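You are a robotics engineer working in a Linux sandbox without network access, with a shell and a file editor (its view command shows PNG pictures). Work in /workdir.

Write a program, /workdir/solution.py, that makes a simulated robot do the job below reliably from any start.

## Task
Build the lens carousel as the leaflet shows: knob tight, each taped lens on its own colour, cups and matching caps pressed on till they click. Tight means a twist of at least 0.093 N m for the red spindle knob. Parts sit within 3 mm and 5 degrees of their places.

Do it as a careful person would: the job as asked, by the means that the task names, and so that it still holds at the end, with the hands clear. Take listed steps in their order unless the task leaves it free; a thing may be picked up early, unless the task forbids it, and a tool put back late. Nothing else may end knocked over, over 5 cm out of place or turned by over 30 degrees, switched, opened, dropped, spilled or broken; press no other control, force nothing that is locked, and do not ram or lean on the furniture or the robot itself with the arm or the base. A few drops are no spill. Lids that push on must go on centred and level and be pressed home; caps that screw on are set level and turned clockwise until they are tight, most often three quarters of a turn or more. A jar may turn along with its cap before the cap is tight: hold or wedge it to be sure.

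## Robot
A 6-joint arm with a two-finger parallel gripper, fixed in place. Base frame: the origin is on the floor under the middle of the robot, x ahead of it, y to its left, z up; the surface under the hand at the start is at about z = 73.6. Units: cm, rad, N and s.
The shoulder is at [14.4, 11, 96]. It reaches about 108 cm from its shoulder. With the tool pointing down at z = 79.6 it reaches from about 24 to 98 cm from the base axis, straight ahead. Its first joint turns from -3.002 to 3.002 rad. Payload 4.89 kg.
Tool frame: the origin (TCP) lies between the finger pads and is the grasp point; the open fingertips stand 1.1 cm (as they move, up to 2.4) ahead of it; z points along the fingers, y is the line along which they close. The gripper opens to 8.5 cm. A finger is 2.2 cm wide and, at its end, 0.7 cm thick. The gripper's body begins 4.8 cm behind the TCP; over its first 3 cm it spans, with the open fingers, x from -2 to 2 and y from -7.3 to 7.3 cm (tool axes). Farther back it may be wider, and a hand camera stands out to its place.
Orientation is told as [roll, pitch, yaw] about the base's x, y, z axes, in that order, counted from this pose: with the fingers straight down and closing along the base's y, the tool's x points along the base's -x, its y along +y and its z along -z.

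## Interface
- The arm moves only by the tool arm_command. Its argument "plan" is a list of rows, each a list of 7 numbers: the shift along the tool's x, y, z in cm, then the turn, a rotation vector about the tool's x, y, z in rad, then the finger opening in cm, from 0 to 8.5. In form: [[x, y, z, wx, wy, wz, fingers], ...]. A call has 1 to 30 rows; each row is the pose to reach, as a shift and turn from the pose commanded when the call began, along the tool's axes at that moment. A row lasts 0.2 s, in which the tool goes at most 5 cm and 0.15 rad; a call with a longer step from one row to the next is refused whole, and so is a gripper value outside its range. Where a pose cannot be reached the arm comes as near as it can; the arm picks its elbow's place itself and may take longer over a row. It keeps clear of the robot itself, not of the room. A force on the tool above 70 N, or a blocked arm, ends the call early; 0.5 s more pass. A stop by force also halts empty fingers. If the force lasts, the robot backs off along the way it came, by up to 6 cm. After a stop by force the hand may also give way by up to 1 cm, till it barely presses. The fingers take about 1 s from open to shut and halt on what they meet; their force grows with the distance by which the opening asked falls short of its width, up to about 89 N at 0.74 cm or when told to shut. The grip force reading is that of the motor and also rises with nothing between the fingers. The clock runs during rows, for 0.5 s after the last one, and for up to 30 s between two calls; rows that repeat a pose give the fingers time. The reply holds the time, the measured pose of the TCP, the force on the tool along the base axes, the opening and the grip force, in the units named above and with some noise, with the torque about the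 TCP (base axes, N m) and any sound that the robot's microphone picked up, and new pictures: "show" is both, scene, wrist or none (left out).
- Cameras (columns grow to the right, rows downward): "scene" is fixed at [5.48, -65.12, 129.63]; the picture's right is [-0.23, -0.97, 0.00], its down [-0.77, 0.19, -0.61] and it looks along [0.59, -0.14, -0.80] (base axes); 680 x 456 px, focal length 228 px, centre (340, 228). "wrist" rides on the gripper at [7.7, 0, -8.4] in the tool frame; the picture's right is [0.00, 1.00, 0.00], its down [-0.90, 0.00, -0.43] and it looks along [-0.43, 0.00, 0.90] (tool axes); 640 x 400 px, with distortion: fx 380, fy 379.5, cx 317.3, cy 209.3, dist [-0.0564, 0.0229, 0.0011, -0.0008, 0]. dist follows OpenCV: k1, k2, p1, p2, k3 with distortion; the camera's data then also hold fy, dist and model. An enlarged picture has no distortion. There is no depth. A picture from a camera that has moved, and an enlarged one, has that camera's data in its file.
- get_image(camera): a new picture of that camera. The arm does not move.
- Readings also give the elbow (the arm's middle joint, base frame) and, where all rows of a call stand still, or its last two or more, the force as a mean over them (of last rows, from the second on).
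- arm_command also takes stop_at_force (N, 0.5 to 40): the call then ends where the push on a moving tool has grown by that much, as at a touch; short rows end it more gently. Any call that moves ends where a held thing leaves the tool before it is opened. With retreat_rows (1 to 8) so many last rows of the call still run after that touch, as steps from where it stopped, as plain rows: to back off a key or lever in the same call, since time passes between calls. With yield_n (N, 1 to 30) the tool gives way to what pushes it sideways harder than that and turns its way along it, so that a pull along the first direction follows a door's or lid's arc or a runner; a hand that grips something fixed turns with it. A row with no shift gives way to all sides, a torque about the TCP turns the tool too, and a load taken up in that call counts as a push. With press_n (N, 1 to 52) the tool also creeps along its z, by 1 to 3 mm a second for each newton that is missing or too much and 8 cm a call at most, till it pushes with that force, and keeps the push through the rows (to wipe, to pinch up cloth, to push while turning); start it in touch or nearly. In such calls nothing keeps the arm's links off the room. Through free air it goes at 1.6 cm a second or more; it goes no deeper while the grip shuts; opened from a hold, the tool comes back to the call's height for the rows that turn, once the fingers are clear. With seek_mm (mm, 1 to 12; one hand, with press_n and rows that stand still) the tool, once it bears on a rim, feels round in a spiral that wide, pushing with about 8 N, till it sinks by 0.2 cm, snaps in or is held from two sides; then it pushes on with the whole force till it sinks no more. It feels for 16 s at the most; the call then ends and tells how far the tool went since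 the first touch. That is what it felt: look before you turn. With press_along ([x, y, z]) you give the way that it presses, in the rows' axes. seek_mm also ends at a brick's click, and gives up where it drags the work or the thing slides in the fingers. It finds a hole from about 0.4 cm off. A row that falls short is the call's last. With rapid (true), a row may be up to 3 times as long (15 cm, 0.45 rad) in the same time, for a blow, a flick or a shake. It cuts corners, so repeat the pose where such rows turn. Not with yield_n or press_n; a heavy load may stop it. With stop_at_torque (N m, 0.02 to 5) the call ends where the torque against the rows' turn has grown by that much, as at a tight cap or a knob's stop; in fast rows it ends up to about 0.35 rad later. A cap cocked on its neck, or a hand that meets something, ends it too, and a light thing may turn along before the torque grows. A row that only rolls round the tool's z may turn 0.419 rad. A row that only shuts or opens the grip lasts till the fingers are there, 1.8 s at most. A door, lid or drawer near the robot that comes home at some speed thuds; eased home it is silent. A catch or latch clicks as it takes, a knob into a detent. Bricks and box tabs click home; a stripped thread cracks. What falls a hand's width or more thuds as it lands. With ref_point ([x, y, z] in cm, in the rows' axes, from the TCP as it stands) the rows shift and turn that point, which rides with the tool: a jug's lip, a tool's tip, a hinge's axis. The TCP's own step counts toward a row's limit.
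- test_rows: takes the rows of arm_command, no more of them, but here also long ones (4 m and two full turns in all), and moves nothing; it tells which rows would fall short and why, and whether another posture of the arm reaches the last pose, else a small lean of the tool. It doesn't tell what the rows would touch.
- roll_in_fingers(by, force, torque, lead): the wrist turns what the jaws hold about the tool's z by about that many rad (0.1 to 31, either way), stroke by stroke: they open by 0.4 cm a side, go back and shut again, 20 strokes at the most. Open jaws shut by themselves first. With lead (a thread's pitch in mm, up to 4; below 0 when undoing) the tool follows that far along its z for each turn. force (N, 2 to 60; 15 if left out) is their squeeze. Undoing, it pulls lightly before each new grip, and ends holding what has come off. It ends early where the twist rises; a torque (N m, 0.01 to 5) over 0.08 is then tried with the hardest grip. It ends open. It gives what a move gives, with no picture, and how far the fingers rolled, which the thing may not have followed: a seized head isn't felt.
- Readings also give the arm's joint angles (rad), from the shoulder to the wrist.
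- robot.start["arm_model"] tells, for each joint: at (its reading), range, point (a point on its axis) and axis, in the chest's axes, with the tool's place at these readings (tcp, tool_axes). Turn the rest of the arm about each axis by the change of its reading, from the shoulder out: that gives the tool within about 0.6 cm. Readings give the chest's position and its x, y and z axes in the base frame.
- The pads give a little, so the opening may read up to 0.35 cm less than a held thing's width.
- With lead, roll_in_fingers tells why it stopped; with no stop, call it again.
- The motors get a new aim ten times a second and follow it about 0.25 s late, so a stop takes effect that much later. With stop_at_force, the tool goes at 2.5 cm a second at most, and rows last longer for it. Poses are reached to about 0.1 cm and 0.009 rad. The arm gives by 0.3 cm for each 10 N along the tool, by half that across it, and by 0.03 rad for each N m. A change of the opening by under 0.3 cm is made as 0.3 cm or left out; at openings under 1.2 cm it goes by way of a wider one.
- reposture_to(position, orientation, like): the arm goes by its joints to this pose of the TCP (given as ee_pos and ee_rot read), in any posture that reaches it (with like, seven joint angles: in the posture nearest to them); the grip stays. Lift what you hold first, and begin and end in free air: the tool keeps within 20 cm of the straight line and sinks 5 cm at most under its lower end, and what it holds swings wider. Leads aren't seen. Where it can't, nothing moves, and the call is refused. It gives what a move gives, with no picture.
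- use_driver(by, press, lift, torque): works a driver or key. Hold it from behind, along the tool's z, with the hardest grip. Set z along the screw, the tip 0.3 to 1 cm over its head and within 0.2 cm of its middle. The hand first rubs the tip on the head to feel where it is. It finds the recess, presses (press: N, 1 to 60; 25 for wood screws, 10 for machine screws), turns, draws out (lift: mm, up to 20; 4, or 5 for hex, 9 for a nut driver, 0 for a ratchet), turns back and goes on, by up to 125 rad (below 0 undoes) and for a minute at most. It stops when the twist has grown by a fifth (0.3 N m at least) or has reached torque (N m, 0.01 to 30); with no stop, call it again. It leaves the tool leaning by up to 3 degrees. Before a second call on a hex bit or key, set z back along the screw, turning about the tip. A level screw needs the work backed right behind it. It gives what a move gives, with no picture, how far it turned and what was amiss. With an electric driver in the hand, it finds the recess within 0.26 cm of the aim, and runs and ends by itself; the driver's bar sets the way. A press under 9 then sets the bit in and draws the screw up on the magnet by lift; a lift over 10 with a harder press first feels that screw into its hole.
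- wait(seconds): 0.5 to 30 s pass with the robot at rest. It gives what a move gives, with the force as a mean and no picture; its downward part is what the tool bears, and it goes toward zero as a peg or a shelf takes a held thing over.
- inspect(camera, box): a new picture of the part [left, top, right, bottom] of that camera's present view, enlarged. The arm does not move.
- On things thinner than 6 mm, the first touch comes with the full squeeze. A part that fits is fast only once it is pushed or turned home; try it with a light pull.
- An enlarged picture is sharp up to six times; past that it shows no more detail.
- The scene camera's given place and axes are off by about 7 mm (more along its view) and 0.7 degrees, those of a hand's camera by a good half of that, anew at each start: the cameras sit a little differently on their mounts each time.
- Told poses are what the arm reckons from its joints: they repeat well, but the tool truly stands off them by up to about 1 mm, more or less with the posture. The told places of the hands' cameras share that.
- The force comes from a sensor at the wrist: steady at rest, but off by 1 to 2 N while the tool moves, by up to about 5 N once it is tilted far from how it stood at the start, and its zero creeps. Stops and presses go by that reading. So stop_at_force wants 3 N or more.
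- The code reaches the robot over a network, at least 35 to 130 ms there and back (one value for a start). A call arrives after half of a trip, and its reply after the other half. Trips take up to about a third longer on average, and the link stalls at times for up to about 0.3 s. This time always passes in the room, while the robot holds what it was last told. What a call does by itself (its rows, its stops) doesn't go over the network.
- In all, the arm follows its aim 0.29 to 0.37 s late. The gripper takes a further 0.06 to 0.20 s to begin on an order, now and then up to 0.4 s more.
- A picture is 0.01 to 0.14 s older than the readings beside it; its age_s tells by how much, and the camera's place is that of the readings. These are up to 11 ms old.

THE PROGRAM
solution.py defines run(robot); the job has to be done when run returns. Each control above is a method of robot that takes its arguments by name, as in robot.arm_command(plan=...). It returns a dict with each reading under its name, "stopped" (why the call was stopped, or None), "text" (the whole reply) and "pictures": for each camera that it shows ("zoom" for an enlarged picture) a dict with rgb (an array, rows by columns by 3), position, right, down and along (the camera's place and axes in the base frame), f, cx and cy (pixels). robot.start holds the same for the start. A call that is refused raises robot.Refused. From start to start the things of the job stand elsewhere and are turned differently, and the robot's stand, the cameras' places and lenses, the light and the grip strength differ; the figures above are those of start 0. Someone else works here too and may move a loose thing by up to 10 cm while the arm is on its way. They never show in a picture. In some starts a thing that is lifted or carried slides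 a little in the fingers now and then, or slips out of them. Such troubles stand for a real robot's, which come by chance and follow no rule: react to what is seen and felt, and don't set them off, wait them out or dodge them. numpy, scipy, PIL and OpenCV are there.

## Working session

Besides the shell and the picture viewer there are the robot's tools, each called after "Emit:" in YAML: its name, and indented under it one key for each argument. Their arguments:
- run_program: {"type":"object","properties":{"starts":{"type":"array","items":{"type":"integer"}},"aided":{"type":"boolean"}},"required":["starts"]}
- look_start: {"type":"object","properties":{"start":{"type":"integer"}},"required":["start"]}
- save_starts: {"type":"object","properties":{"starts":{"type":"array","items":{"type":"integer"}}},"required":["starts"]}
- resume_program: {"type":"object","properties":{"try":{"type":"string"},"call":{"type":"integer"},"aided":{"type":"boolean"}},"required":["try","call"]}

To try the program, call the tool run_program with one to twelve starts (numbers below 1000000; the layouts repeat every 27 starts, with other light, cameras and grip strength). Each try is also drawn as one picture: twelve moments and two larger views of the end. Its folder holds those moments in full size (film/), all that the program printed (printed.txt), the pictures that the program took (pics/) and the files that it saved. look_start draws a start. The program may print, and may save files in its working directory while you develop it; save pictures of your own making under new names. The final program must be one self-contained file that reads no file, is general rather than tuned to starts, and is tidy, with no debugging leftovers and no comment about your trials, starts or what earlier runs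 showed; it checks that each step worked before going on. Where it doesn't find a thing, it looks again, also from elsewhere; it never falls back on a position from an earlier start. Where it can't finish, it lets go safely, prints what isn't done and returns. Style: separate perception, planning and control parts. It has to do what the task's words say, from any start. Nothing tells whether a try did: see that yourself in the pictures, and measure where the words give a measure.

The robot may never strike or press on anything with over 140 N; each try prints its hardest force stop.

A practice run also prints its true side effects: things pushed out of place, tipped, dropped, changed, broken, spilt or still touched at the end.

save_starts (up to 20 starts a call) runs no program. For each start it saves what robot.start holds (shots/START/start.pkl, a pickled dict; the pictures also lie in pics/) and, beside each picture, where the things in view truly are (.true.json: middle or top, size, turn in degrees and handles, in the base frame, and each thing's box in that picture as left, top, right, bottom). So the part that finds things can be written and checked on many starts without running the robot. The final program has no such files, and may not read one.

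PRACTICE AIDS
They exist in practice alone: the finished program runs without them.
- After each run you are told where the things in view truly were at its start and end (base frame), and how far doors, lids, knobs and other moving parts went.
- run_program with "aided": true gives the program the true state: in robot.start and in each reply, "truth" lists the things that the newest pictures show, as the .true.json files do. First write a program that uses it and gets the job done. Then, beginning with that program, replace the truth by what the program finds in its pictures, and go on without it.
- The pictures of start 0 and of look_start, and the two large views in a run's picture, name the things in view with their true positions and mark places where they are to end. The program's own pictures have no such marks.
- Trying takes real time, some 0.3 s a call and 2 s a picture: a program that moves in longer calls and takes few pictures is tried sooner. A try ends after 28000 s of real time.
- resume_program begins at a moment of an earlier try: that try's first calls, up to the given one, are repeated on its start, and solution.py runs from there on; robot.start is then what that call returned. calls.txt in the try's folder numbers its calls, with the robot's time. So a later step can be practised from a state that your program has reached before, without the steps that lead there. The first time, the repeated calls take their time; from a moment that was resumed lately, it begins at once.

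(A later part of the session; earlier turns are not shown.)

View /workdir/runs/001_start0/pics/001_zoom.png

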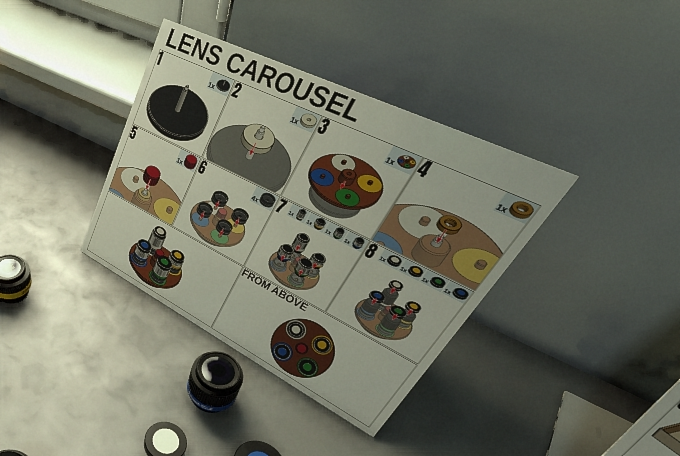

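View /workdir/runs/001_start0/pics/002_zoom.png

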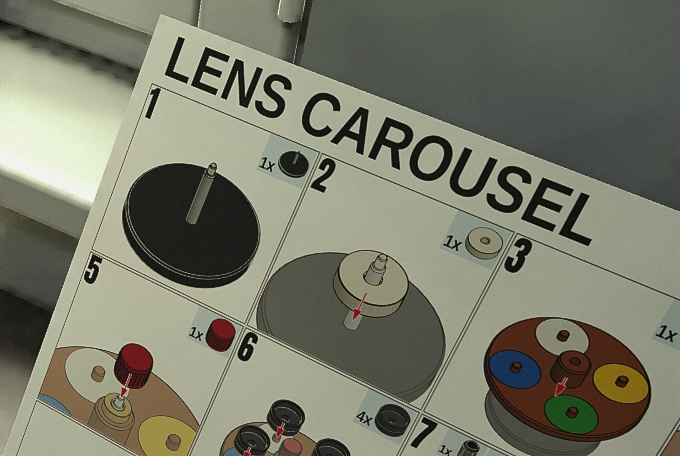

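View /workdir/runs/001_start0/pics/003_zoom.png

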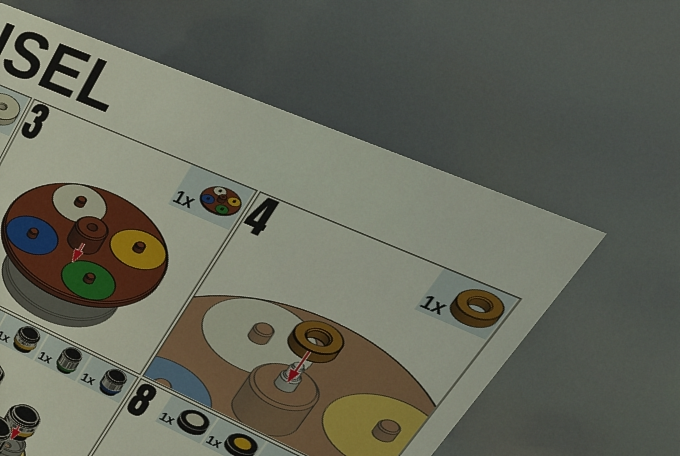

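View /workdir/runs/001_start0/pics/005_zoom.png

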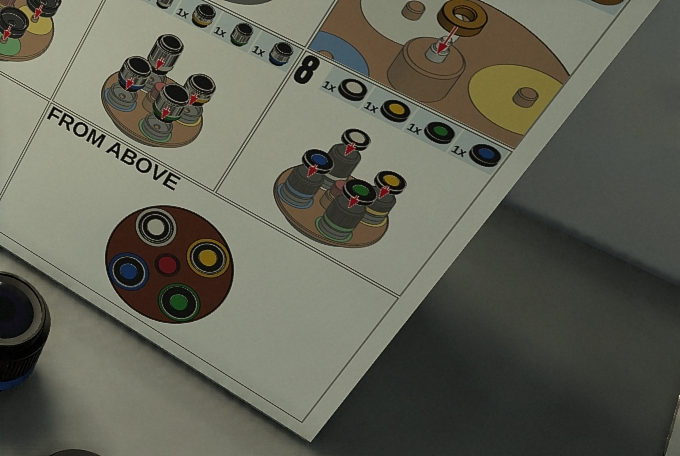

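View /workdir/runs/001_start0/pics/006_zoom.png

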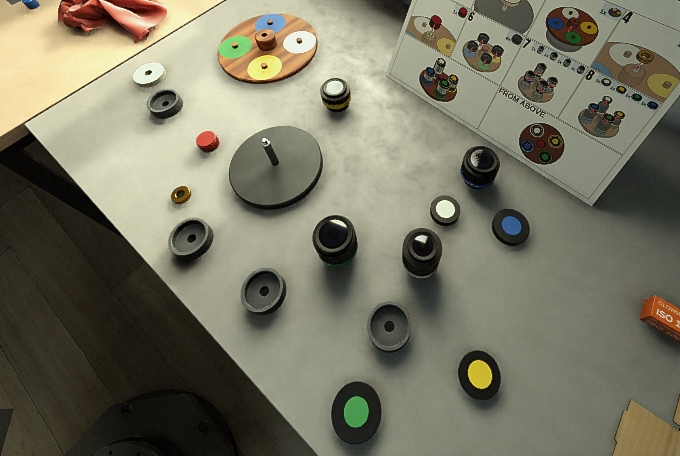

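View /workdir/runs/001_start0/film.png

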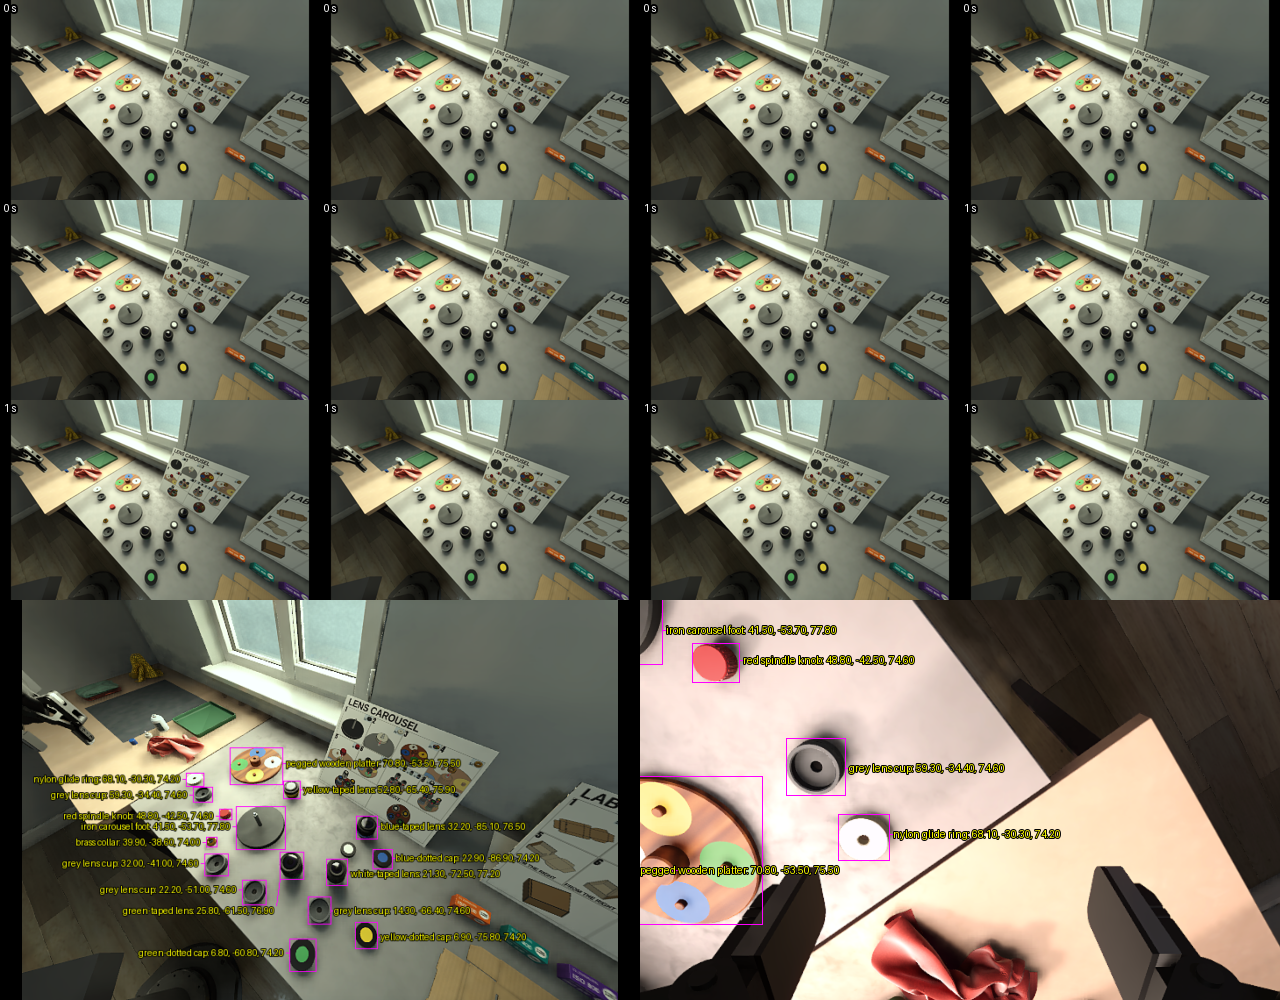

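```bash
cd /workdir; mkdir -p tmp; cat > mont.py <<'E'
import sys, cv2, numpy as np
def mont(files, out, cols=2, scale=1.0):
    ims=[cv2.imread(f) if isinstance(f,str) else f for f in files]
    h=max(i.shape[0] for i in ims); w=max(i.shape[1] for i in ims)
    ims=[cv2.copyMakeBorder(i,0,h-i.shape[0],0,w-i.shape[1],cv2.BORDER_CONSTANT) for i in ims]
    while len(ims)%cols: ims.append(np.zeros_like(ims[0]))
    M=np.vstack([np.hstack(ims[i:i+cols]) for i in range(0,len(ims),cols)])
    if scale!=1: M=cv2.resize(M,None,fx=scale,fy=scale,interpolation=cv2.INTER_AREA)
    cv2.imwrite(out,M)
if __name__=='__main__':
    mont(sys.argv[4:],sys.argv[1],int(sys.argv[2]),float(sys.argv[3]))
E
ls shots/1/pics; python3 mont.py tmp/a.png 3 1 shots/{1,2,3,4,5,6,7,8,9}/pics/000_scene.png
python3 - <<'E'
import json,pickle
for s in range(20):
    d=pickle.load(open(f'shots/{s}/start.pkl','rb'))
    t=json.load(open(f'shots/{s}/pics/000_scene.true.json'))['things']
    print(s,d['ee_pos'],d['ee_rot'],d['joint angles'],d['pictures']['scene']['position'],d['pictures']['scene']['along'],d['pictures']['scene']['f'])
    if s<6:
      for x in t: print('    ',x['name'],x['centre'],x['size'],x['tilt'],x['foot_top_z'])
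E
```

```text
000_scene.json
000_scene.png
000_scene.true.json
000_wrist.json
000_wrist.png
000_wrist.true.json
0 [53.74, -19.7, 103.74] [0.0, 0.0, 0.0] [-0.654, 0.049, 0.0, 1.792, 1.843, 1.571, -0.654] [  5.48 -65.12 129.63] [ 0.5892 -0.1415 -0.7955] 227.9
     iron carousel foot [41.5, -53.7, 77.8] [15.0, 15.0, 8.4] 0 [73.6, 82.0]
     nylon glide ring [68.1, -30.3, 74.2] [5.6, 5.6, 1.2] 0 [73.6, 74.8]
     pegged wooden platter [70.8, -53.5, 75.5] [20.4, 20.4, 3.8] 0 [73.6, 77.4]
     brass collar [39.9, -38.6, 74.0] [2.8, 2.8, 0.8] 0 [73.6, 74.4]
     blue-taped lens [32.2, -85.1, 76.5] [5.5, 5.5, 5.8] 0 [73.6, 79.4]
     green-taped lens [25.8, -61.5, 76.9] [5.7, 5.7, 6.6] 0 [73.6, 80.2]
     yellow-taped lens [52.8, -65.4, 75.9] [5.3, 5.3, 4.7] 0 [73.6, 78.3]
     white-taped lens [21.3, -72.5, 77.2] [5.1, 5.1, 7.3] 0 [73.6, 80.9]
     red spindle knob [48.8, -42.5, 74.6] [3.2, 3.2, 2.0] 0 [73.6, 75.6]
     grey lens cup [59.3, -34.4, 74.6] [5.5, 5.5, 2.1] 0 [73.6, 75.7]
     blue-dotted cap [22.9, -86.9, 74.2] [5.3, 5.3, 1.2] 0 [73.6, 74.7]
     grey lens cup [32.0, -41.0, 74.6] [5.5, 5.5, 2.1] 0 [73.6, 75.7]
     green-dotted cap [6.8, -60.8, 74.2] [5.7, 5.7, 1.2] 0 [73.6, 74.7]
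     grey lens cup [22.2, -51.0, 74.6] [5.5, 5.5, 2.1] 0 [73.6, 75.7]
     yellow-dotted cap [6.9, -75.8, 74.2] [4.9, 4.9, 1.2] 0 [73.6, 74.7]
     grey lens cup [14.3, -66.4, 74.6] [5.5, 5.5, 2.1] 0 [73.6, 75.7]
1 [56.05, 1.78, 107.9] [0.0, 0.0, 0.0] [-0.236, -0.01, 0.0, 1.745, 1.735, 1.571, -0.236] [  5.62 -65.04 145.39] [ 0.7634 -0.0402 -0.6446] 242.5
     iron carousel foot [73.7, -35.9, 77.4] [15.0, 15.0, 8.4] 0 [73.2, 81.6]
     nylon glide ring [78.7, -9.9, 73.8] [5.6, 5.6, 1.2] 0 [73.2, 74.4]
     pegged wooden platter [94.9, -21.6, 75.1] [20.4, 20.4, 3.8] 0 [73.2, 77.0]
     brass collar [68.8, -1.4, 73.6] [2.8, 2.8, 0.8] 0 [73.2, 74.0]
     blue-taped lens [64.5, -48.7, 76.1] [5.5, 5.5, 5.8] 0 [73.2, 79.0]
     green-taped lens [34.5, -65.3, 76.5] [5.7, 5.7, 6.6] 0 [73.2, 79.8]
     yellow-taped lens [86.3, -41.2, 75.6] [5.3, 5.3, 4.7] 0 [73.2, 77.9]
     white-taped lens [73.4, -52.0, 76.9] [5.1, 5.1, 7.3] 0 [73.2, 80.5]
     red spindle knob [77.6, 3.4, 74.2] [3.2, 3.2, 2.0] 0 [73.2, 75.2]
     grey lens cup [65.3, -9.4, 74.3] [5.5, 5.5, 2.1] 0 [73.2, 75.3]
     blue-dotted cap [60.4, -71.5, 73.8] [5.3, 5.3, 1.2] 0 [73.2, 74.4]
     grey lens cup [54.8, -29.7, 74.3] [5.5, 5.5, 2.1] 0 [73.2, 75.3]
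     green-dotted cap [34.8, -52.4, 73.8] [5.7, 5.7, 1.2] 0 [73.2, 74.4]
     grey lens cup [62.4, -21.3, 74.3] [5.5, 5.5, 2.1] 0 [73.2, 75.3]
     yellow-dotted cap [53.1, -48.4, 73.8] [4.9, 4.9, 1.2] 0 [73.2, 74.4]
     grey lens cup [46.6, -64.8, 74.3] [5.5, 5.5, 2.1] 0 [73.2, 75.3]
2 [26.57, -58.66, 100.47] [0.0, 0.0, 0.0] [-1.45, 0.318, 0.0, 1.555, 1.873, 1.571, -1.45] [ 40.25  49.26 129.67] [ 0.315  -0.9002 -0.3006] 307.0
     iron carousel foot [55.1, -36.9, 77.4] [15.0, 15.0, 8.4] 0 [73.2, 81.6]
     nylon glide ring [58.2, -2.1, 73.8] [5.6, 5.6, 1.2] 0 [73.2, 74.4]
     pegged wooden platter [79.2, -23.2, 75.1] [20.4, 20.4, 3.8] 0 [73.2, 77.0]
     brass collar [53.8, -9.2, 73.6] [2.8, 2.8, 0.8] 0 [73.2, 74.0]
     blue-taped lens [42.3, -58.0, 76.1] [5.5, 5.5, 5.8] 0 [73.2, 79.0]
     green-taped lens [30.1, -76.0, 76.5] [5.7, 5.7, 6.6] 0 [73.2, 79.8]
     yellow-taped lens [71.7, -42.7, 75.6] [5.3, 5.3, 4.7] 0 [73.2, 77.9]
     white-taped lens [63.6, -52.4, 76.9] [5.1, 5.1, 7.3] 0 [73.2, 80.5]
     red spindle knob [60.5, -17.0, 74.2] [3.2, 3.2, 2.0] 0 [73.2, 75.2]
     grey lens cup [52.1, -15.5, 74.3] [5.5, 5.5, 2.1] 0 [73.2, 75.3]
     blue-dotted cap [32.6, -64.9, 73.8] [5.3, 5.3, 1.2] 0 [73.2, 74.4]
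     grey lens cup [42.9, -45.1, 74.3] [5.5, 5.5, 2.1] 0 [73.2, 75.3]
     green-dotted cap [21.1, -59.6, 73.8] [5.7, 5.7, 1.2] 0 [73.2, 74.4]
     grey lens cup [42.6, -28.2, 74.3] [5.5, 5.5, 2.1] 0 [73.2, 75.3]
     yellow-dotted cap [49.9, -68.6, 73.8] [4.9, 4.9, 1.2] 0 [73.2, 74.4]
     grey lens cup [34.2, -52.8, 74.3] [5.5, 5.5, 2.1] 0 [73.2, 75.3]
3 [17.28, -45.03, 99.55] [0.002, 0.0, 0.002] [-1.618, -0.044, 0.0, 1.998, 1.953, 1.571, -1.62] [ 22.35 -50.09 145.21] [ 0.4283 -0.1091 -0.897 ] 272.8
     iron carousel foot [54.2, -42.6, 77.4] [15.0, 15.0, 8.4] 0 [73.2, 81.6]
     nylon glide ring [63.8, 0.3, 73.8] [5.6, 5.6, 1.2] 0 [73.2, 74.4]
     pegged wooden platter [78.6, -25.5, 75.1] [20.4, 20.4, 3.8] 0 [73.2, 77.0]
     brass collar [54.5, -28.1, 73.6] [2.8, 2.8, 0.8] 0 [73.2, 74.0]
     blue-taped lens [33.6, -47.2, 76.1] [5.5, 5.5, 5.8] 0 [73.2, 79.0]
     green-taped lens [38.4, -59.7, 76.5] [5.7, 5.7, 6.6] 0 [73.2, 79.8]
     yellow-taped lens [66.4, -48.4, 75.6] [5.3, 5.3, 4.7] 0 [73.2, 77.9]
     white-taped lens [25.3, -81.2, 76.9] [5.1, 5.1, 7.3] 0 [73.2, 80.5]
     red spindle knob [67.3, -36.6, 74.2] [3.2, 3.2, 2.0] 0 [73.2, 75.2]
     grey lens cup [48.3, -22.3, 74.3] [5.5, 5.5, 2.1] 0 [73.2, 75.3]
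     blue-dotted cap [30.2, -66.9, 73.8] [5.3, 5.3, 1.2] 0 [73.2, 74.4]
     grey lens cup [35.8, -37.0, 74.3] [5.5, 5.5, 2.1] 0 [73.2, 75.3]
     green-dotted cap [24.9, -52.1, 73.8] [5.7, 5.7, 1.2] 0 [73.2, 74.4]
     grey lens cup [53.5, -62.0, 74.3] [5.5, 5.5, 2.1] 0 [73.2, 75.3]
     yellow-dotted cap [17.4, -69.5, 73.8] [4.9, 4.9, 1.2] 0 [73.2, 74.4]
     grey lens cup [45.1, -51.8, 74.3] [5.5, 5.5, 2.1] 0 [73.2, 75.3]
4 [31.0, -54.79, 105.88] [0.0, 0.0, 0.0] [-1.367, 0.241, 0.0, 1.513, 1.756, 1.571, -1.367] [  5.25 -64.73 129.78] [ 0.3127  0.3289 -0.8911] 254.2
     iron carousel foot [58.5, -51.1, 78.0] [15.0, 15.0, 8.4] 0 [73.8, 82.2]
     nylon glide ring [66.2, -10.1, 74.4] [5.6, 5.6, 1.2] 0 [73.8, 75.0]
     pegged wooden platter [75.1, -32.2, 75.7] [20.4, 20.4, 3.8] 0 [73.8, 77.6]
     brass collar [53.3, -15.6, 74.2] [2.8, 2.8, 0.8] 0 [73.8, 74.6]
     blue-taped lens [35.0, -46.9, 76.7] [5.5, 5.5, 5.8] 0 [73.8, 79.6]
     green-taped lens [13.6, -64.0, 77.1] [5.7, 5.7, 6.6] 0 [73.8, 80.4]
     yellow-taped lens [36.8, -57.5, 76.1] [5.3, 5.3, 4.7] 0 [73.8, 78.5]
     white-taped lens [45.9, -67.1, 77.4] [5.1, 5.1, 7.3] 0 [73.8, 81.1]
     red spindle knob [40.9, -36.2, 74.8] [3.2, 3.2, 2.0] 0 [73.8, 75.8]
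     grey lens cup [48.6, -20.3, 74.8] [5.5, 5.5, 2.1] 0 [73.8, 75.9]
     blue-dotted cap [20.2, -73.7, 74.4] [5.3, 5.3, 1.2] 0 [73.8, 74.9]
     grey lens cup [53.4, -35.4, 74.8] [5.5, 5.5, 2.1] 0 [73.8, 75.9]
     green-dotted cap [13.9, -48.3, 74.4] [5.7, 5.7, 1.2] 0 [73.8, 74.9]
     grey lens cup [45.0, -43.7, 74.8] [5.5, 5.5, 2.1] 0 [73.8, 75.9]
     yellow-dotted cap [24.8, -40.2, 74.4] [4.9, 4.9, 1.2] 0 [73.8, 74.9]
     grey lens cup [33.2, -65.6, 74.8] [5.5, 5.5, 2.1] 0 [73.8, 75.9]
5 [30.05, -42.06, 109.81] [-0.002, 0.0, 0.0] [-1.332, -0.058, 0.0, 1.742, 1.686, 1.571, -1.333] [ 39.99 -64.65 130.53] [-0.0217  0.4273 -0.9038] 227.9
     iron carousel foot [61.2, -42.4, 78.8] [15.0, 15.0, 8.4] 0 [74.6, 83.0]
     nylon glide ring [61.9, -13.9, 75.2] [5.6, 5.6, 1.2] 0 [74.6, 75.8]
     pegged wooden platter [78.4, -22.0, 76.5] [20.4, 20.4, 3.8] 0 [74.6, 78.4]
     brass collar [50.5, -33.0, 75.0] [2.8, 2.8, 0.8] 0 [74.6, 75.4]
     blue-taped lens [45.9, -53.5, 77.5] [5.5, 5.5, 5.8] 0 [74.6, 80.4]
     green-taped lens [11.5, -54.0, 77.9] [5.7, 5.7, 6.6] 0 [74.6, 81.2]
     yellow-taped lens [19.2, -62.9, 76.9] [5.3, 5.3, 4.7] 0 [74.6, 79.3]
     white-taped lens [26.0, -50.6, 78.2] [5.1, 5.1, 7.3] 0 [74.6, 81.9]
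     red spindle knob [50.4, -14.8, 75.6] [3.2, 3.2, 2.0] 0 [74.6, 76.6]
     grey lens cup [55.1, -20.8, 75.6] [5.5, 5.5, 2.1] 0 [74.6, 76.7]
     blue-dotted cap [32.3, -63.7, 75.1] [5.3, 5.3, 1.2] 0 [74.6, 75.7]
     grey lens cup [68.6, -6.0, 75.6] [5.5, 5.5, 2.1] 0 [74.6, 76.7]
     green-dotted cap [40.6, -28.1, 75.1] [5.7, 5.7, 1.2] 0 [74.6, 75.7]
     grey lens cup [32.4, -33.0, 75.6] [5.5, 5.5, 2.1] 0 [74.6, 76.7]
     yellow-dotted cap [20.8, -43.3, 75.1] [4.9, 4.9, 1.2] 0 [74.6, 75.7]
     grey lens cup [35.3, -43.7, 75.6] [5.5, 5.5, 2.1] 0 [74.6, 76.7]
6 [3.79, -49.37, 100.07] [0.002, 0.0, 0.0] [-1.888, 0.026, 0.0, 1.916, 1.941, 1.573, -1.888] [ 22.25 -49.68 145.82] [ 0.3116  0.3899 -0.8665] 227.9
7 [48.38, -3.94, 103.52] [-0.002, 0.0, 0.002] [-0.412, -0.176, 0.0, 2.009, 1.833, 1.571, -0.414] [ 22.09 -64.83 130.54] [ 0.1162  0.2104 -0.9707] 227.9
8 [38.37, -20.16, 110.2] [-0.002, 0.0, 0.0] [-0.916, -0.323, 0.0, 1.943, 1.621, 1.571, -0.916] [ 22.   -64.73 146.58] [-0.002   0.3347 -0.9423] 227.9
9 [52.79, 18.71, 106.06] [-0.002, 0.0, 0.003] [0.112, 0.005, 0.0, 1.777, 1.784, 1.573, 0.11] [ 40.2  -64.57 146.2 ] [ 0.255   0.5212 -0.8144] 269.4
10 [40.37, -22.62, 102.31] [-0.002, 0.0, 0.0] [-0.913, -0.208, 0.0, 2.065, 1.859, 1.571, -0.913] [ 22.29 -64.8  146.9 ] [ 0.3614  0.2514 -0.8979] 320.2
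11 [44.91, -2.43, 103.37] [0.0, 0.0, 0.0] [-0.414, -0.274, 0.0, 2.086, 1.812, 1.571, -0.414] [ 40.08 -49.69 146.8 ] [ 0.0988  0.3768 -0.921 ] 243.5
12 [11.24, -47.83, 110.27] [0.0, 0.0, 0.002] [-1.744, -0.066, 0.0, 1.737, 1.672, 1.571, -1.745] [ 22.17 -50.11 146.72] [ 0.204  -0.1313 -0.9701] 266.2
13 [50.2, -22.91, 108.58] [-0.002, 0.0, 0.0] [-0.75, -0.019, 0.0, 1.737, 1.717, 1.573, -0.75] [ 22.31 -64.81 145.85] [ 0.3727  0.2436 -0.8954] 282.5
14 [19.56, -40.62, 105.52] [-0.002, 0.0, 0.0] [-1.567, -0.183, 0.0, 1.962, 1.78, 1.571, -1.567] [ 39.95 -49.79 145.15] [-0.0525  0.2621 -0.9636] 227.9
15 [54.63, -12.74, 110.1] [-0.004, 0.0, 0.001] [-0.525, -0.012, 0.0, 1.691, 1.679, 1.573, -0.525] [ 22.39 -64.79 129.86] [ 0.477   0.2621 -0.8389] 227.9
16 [59.56, -22.09, 103.15] [0.0, 0.0, 0.0] [-0.625, 0.202, 0.0, 1.634, 1.836, 1.571, -0.623] [ 22.42 -64.86 129.01] [ 0.5126  0.1781 -0.84  ] 227.9
17 [17.01, -57.61, 102.16] [0.0, 0.0, 0.0] [-1.613, 0.225, 0.0, 1.632, 1.857, 1.571, -1.613] [ 39.96 -64.72 146.48] [-0.0539  0.3458 -0.9368] 262.1
18 [-4.61, -55.86, 103.39] [0.0, 0.0, 0.0] [-1.997, 0.175, 0.0, 1.66, 1.836, 1.571, -1.997] [ 22.09 -50.18 146.54] [ 0.1078 -0.2099 -0.9718] 269.5
19 [14.38, -44.06, 100.87] [0.0, 0.0, 0.0] [-1.686, -0.096, 0.0, 2.011, 1.915, 1.571, -1.688] [ 40.06 -64.77 145.43] [ 0.0734  0.2735 -0.9591] 281.4
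```

View /workdir/tmp/a.png

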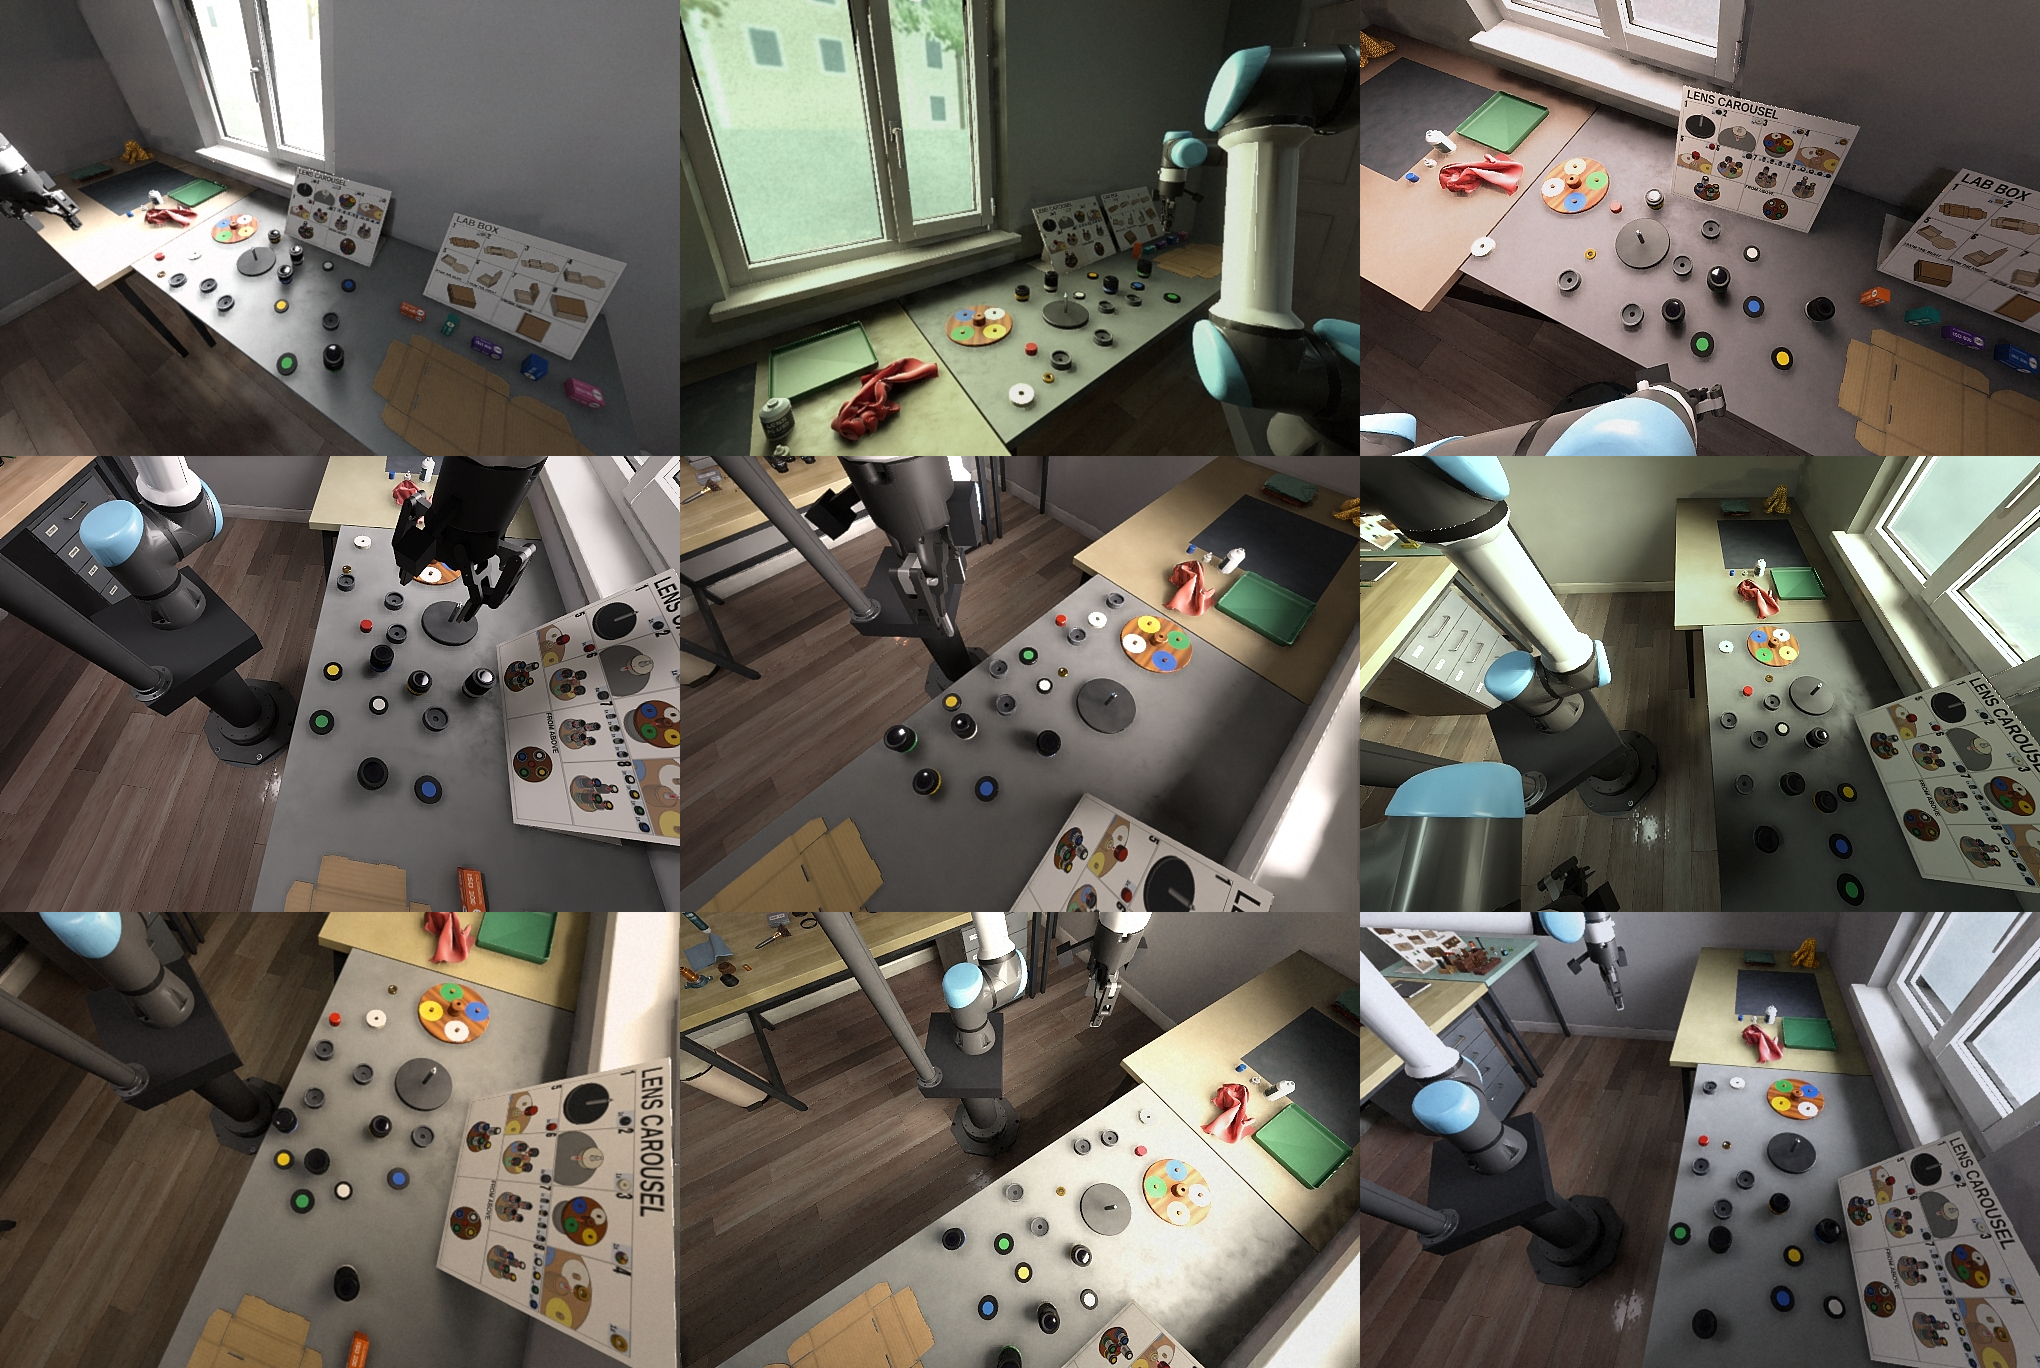

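```bash
cd /workdir; python3 mont.py tmp/a.png 3 1 shots/{10,11,12,13,14,15,16,17,18}/pics/000_scene.png;  python3 mont.py tmp/b.png 4 0.75 shots/{1,2,3,4,5,6,7,8,9,10,11,12,13,14,15,16}/pics/000_wrist.png
python3 - <<'E'
import json,pickle,numpy as np
for s in range(20):
    d=pickle.load(open(f'shots/{s}/start.pkl','rb'))
    t=json.load(open(f'shots/{s}/pics/000_scene.true.json'))['things']
    P=np.array([x['centre'] for x in t])
    r=np.hypot(P[:,0]-6,P[:,1]); a=np.degrees(np.arctan2(P[:,1],P[:,0]-6))
    D=np.linalg.norm(P[:,None,:2]-P[None,:,:2],axis=2)+np.eye(len(P))*99
    R=np.array([x['size'][0]/2 for x in t])
    G=D-R[:,None]-R[None]
    w=d['pictures']['wrist']
    print(s,len(t),'z',t[0]['foot_top_z'][0],'r %.0f..%.0f'%(r.min(),r.max()),'a %.0f..%.0f'%(a.min(),a.max()),'foot r %.0f a %.0f plat r %.0f'%(r[0],a[0],r[2]),'mingap %.1f'%G.min(), set(x['tilt'] for x in t), np.round(np.array(w['position'])-d['ee_pos'],2),w['f'],w['cx'],w['cy'],w['dist'], d['chest position'])
E
python3 -c "import matplotlib; print(matplotlib.__version__)"; python3 -c "import torch"; python3 -c "import sklearn"; pip list 2>/dev/null; which gcc g++ cc
```

```text
0 16 z 73.6 r 49..89 a -89..-26 foot r 64 a -57 plat r 84 mingap 3.8 {0} [-7.63 -0.13  8.37] 380.0 317.3 209.3 [-0.0564  0.0229  0.0011 -0.0008  0.    ] [0.01, -0.01, 95.98]
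1 16 z 73.2 r 57..91 a -66..3 foot r 77 a -28 plat r 91 mingap 3.5 {0} [-7.65 -0.11  8.37] 380.0 317.3 209.3 [-0.0564  0.0229  0.0011 -0.0008  0.    ] [-0.0, -0.01, 96.0]
2 16 z 73.2 r 46..81 a -76..-2 foot r 61 a -37 plat r 77 mingap 2.4 {0} [-7.64 -0.14  8.38] 380.0 317.3 209.3 [-0.0564  0.0229  0.0011 -0.0008  0.    ] [-0.0, 0.02, 96.0]
3 16 z 73.2 r 48..83 a -81..0 foot r 64 a -41 plat r 77 mingap 2.7 {0} [-7.62 -0.15  8.36] 380.0 317.3 209.3 [-0.0564  0.0229  0.0011 -0.0008  0.    ] [0.0, -0.0, 96.01]
4 16 z 73.8 r 44..78 a -83..-10 foot r 73 a -44 plat r 76 mingap 2.5 {0} [-7.63 -0.1   8.35] 380.0 317.3 209.3 [-0.0564  0.0229  0.0011 -0.0008  0.    ] [-0.01, -0.0, 96.0]
5 16 z 74.6 r 42..76 a -84..-5 foot r 70 a -38 plat r 76 mingap 3.3 {0} [-7.66 -0.1   8.34] 380.0 317.3 209.3 [-0.0564  0.0229  0.0011 -0.0008  0.    ] [0.02, -0.01, 96.01]
6 16 z 73.8 r 53..91 a -68..-10 foot r 83 a -33 plat r 79 mingap 2.9 {0} [-7.61 -0.15  8.39] 380.0 317.3 209.3 [-0.0564  0.0229  0.0011 -0.0008  0.    ] [-0.01, -0.02, 96.0]
7 16 z 74.6 r 43..82 a -83..-19 foot r 71 a -46 plat r 79 mingap 3.2 {0} [-7.64 -0.12  8.37] 380.0 317.3 209.3 [-0.0564  0.0229  0.0011 -0.0008  0.    ] [0.01, -0.0, 96.01]
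8 16 z 74.8 r 55..97 a -91..-26 foot r 74 a -55 plat r 85 mingap 3.7 {0} [-7.62 -0.1   8.37] 380.0 317.3 209.3 [-0.0564  0.0229  0.0011 -0.0008  0.    ] [-0.0, 0.01, 95.99]
9 16 z 74.3 r 58..98 a -61..1 foot r 88 a -24 plat r 98 mingap 3.6 {0} [-7.64 -0.14  8.36] 380.0 317.3 209.3 [-0.0564  0.0229  0.0011 -0.0008  0.    ] [-0.0, -0.02, 95.99]
10 16 z 74.9 r 48..86 a -68..8 foot r 86 a -25 plat r 82 mingap 3.9 {0} [-7.63 -0.1   8.37] 380.0 317.3 209.3 [-0.0564  0.0229  0.0011 -0.0008  0.    ] [-0.0, -0.0, 96.0]
11 16 z 74.9 r 51..90 a -57..-1 foot r 72 a -27 plat r 90 mingap 3.4 {0} [-7.65 -0.12  8.37] 380.0 317.3 209.3 [-0.0564  0.0229  0.0011 -0.0008  0.    ] [-0.01, 0.0, 96.0]
12 16 z 74.8 r 55..87 a -77..-16 foot r 82 a -45 plat r 83 mingap 3.3 {0} [-7.64 -0.14  8.37] 380.0 317.3 209.3 [-0.0564  0.0229  0.0011 -0.0008  0.    ] [0.0, -0.01, 96.0]
13 16 z 73.9 r 48..81 a -79..-11 foot r 81 a -40 plat r 81 mingap 2.3 {0} [-7.64 -0.1   8.35] 380.0 317.3 209.3 [-0.0564  0.0229  0.0011 -0.0008  0.    ] [-0.0, -0.0, 96.0]
14 16 z 73.2 r 55..90 a -73..-4 foot r 72 a -37 plat r 76 mingap 4.0 {0} [-7.66 -0.11  8.37] 380.0 317.3 209.3 [-0.0564  0.0229  0.0011 -0.0008  0.    ] [0.01, 0.01, 95.98]
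15 16 z 73.9 r 55..89 a -71..-14 foot r 79 a -40 plat r 88 mingap 2.6 {0} [-7.66 -0.11  8.39] 380.0 317.3 209.3 [-0.0564  0.0229  0.0011 -0.0008  0.    ] [0.01, 0.01, 95.98]
16 16 z 73.0 r 56..103 a -74..-18 foot r 75 a -44 plat r 85 mingap 3.4 {0} [-7.62 -0.12  8.32] 380.0 317.3 209.3 [-0.0564  0.0229  0.0011 -0.0008  0.    ] [0.01, 0.0, 95.99]
17 16 z 74.5 r 51..85 a -69..-8 foot r 78 a -37 plat r 74 mingap 2.6 {0} [-7.63 -0.14  8.36] 380.0 317.3 209.3 [-0.0564  0.0229  0.0011 -0.0008  0.    ] [0.03, 0.02, 95.99]
18 16 z 74.6 r 56..92 a -94..-26 foot r 71 a -57 plat r 80 mingap 2.3 {0} [-7.63 -0.12  8.4 ] 380.0 317.3 209.3 [-0.0564  0.0229  0.0011 -0.0008  0.    ] [0.0, -0.01, 96.01]
19 16 z 73.5 r 47..85 a -77..-0 foot r 75 a -36 plat r 73 mingap 3.4 {0} [-7.63 -0.16  8.37] 380.0 317.3 209.3 [-0.0564  0.0229  0.0011 -0.0008  0.    ] [-0.01, -0.0, 96.01]Traceback (most recent call last):
  File "<string>", line 1, in <module>
    import matplotlib; print(matplotlib.__version__)
    ^^^^^^^^^^^^^^^^^
ModuleNotFoundError: No module named 'matplotlib'
Traceback (most recent call last):
  File "<string>", line 1, in <module>
    import torch
ModuleNotFoundError: No module named 'torch'
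Traceback (most recent call last):
  File "<string>", line 1, in <module>
    import sklearn
ModuleNotFoundError: No module named 'sklearn'
which: no gcc in (/usr/local/sbin:/usr/local/bin:/usr/sbin:/usr/bin:/sbin:/bin)
which: no g++ in (/usr/local/sbin:/usr/local/bin:/usr/sbin:/usr/bin:/sbin:/bin)
which: no cc in (/usr/local/sbin:/usr/local/bin:/usr/sbin:/usr/bin:/sbin:/bin)
```

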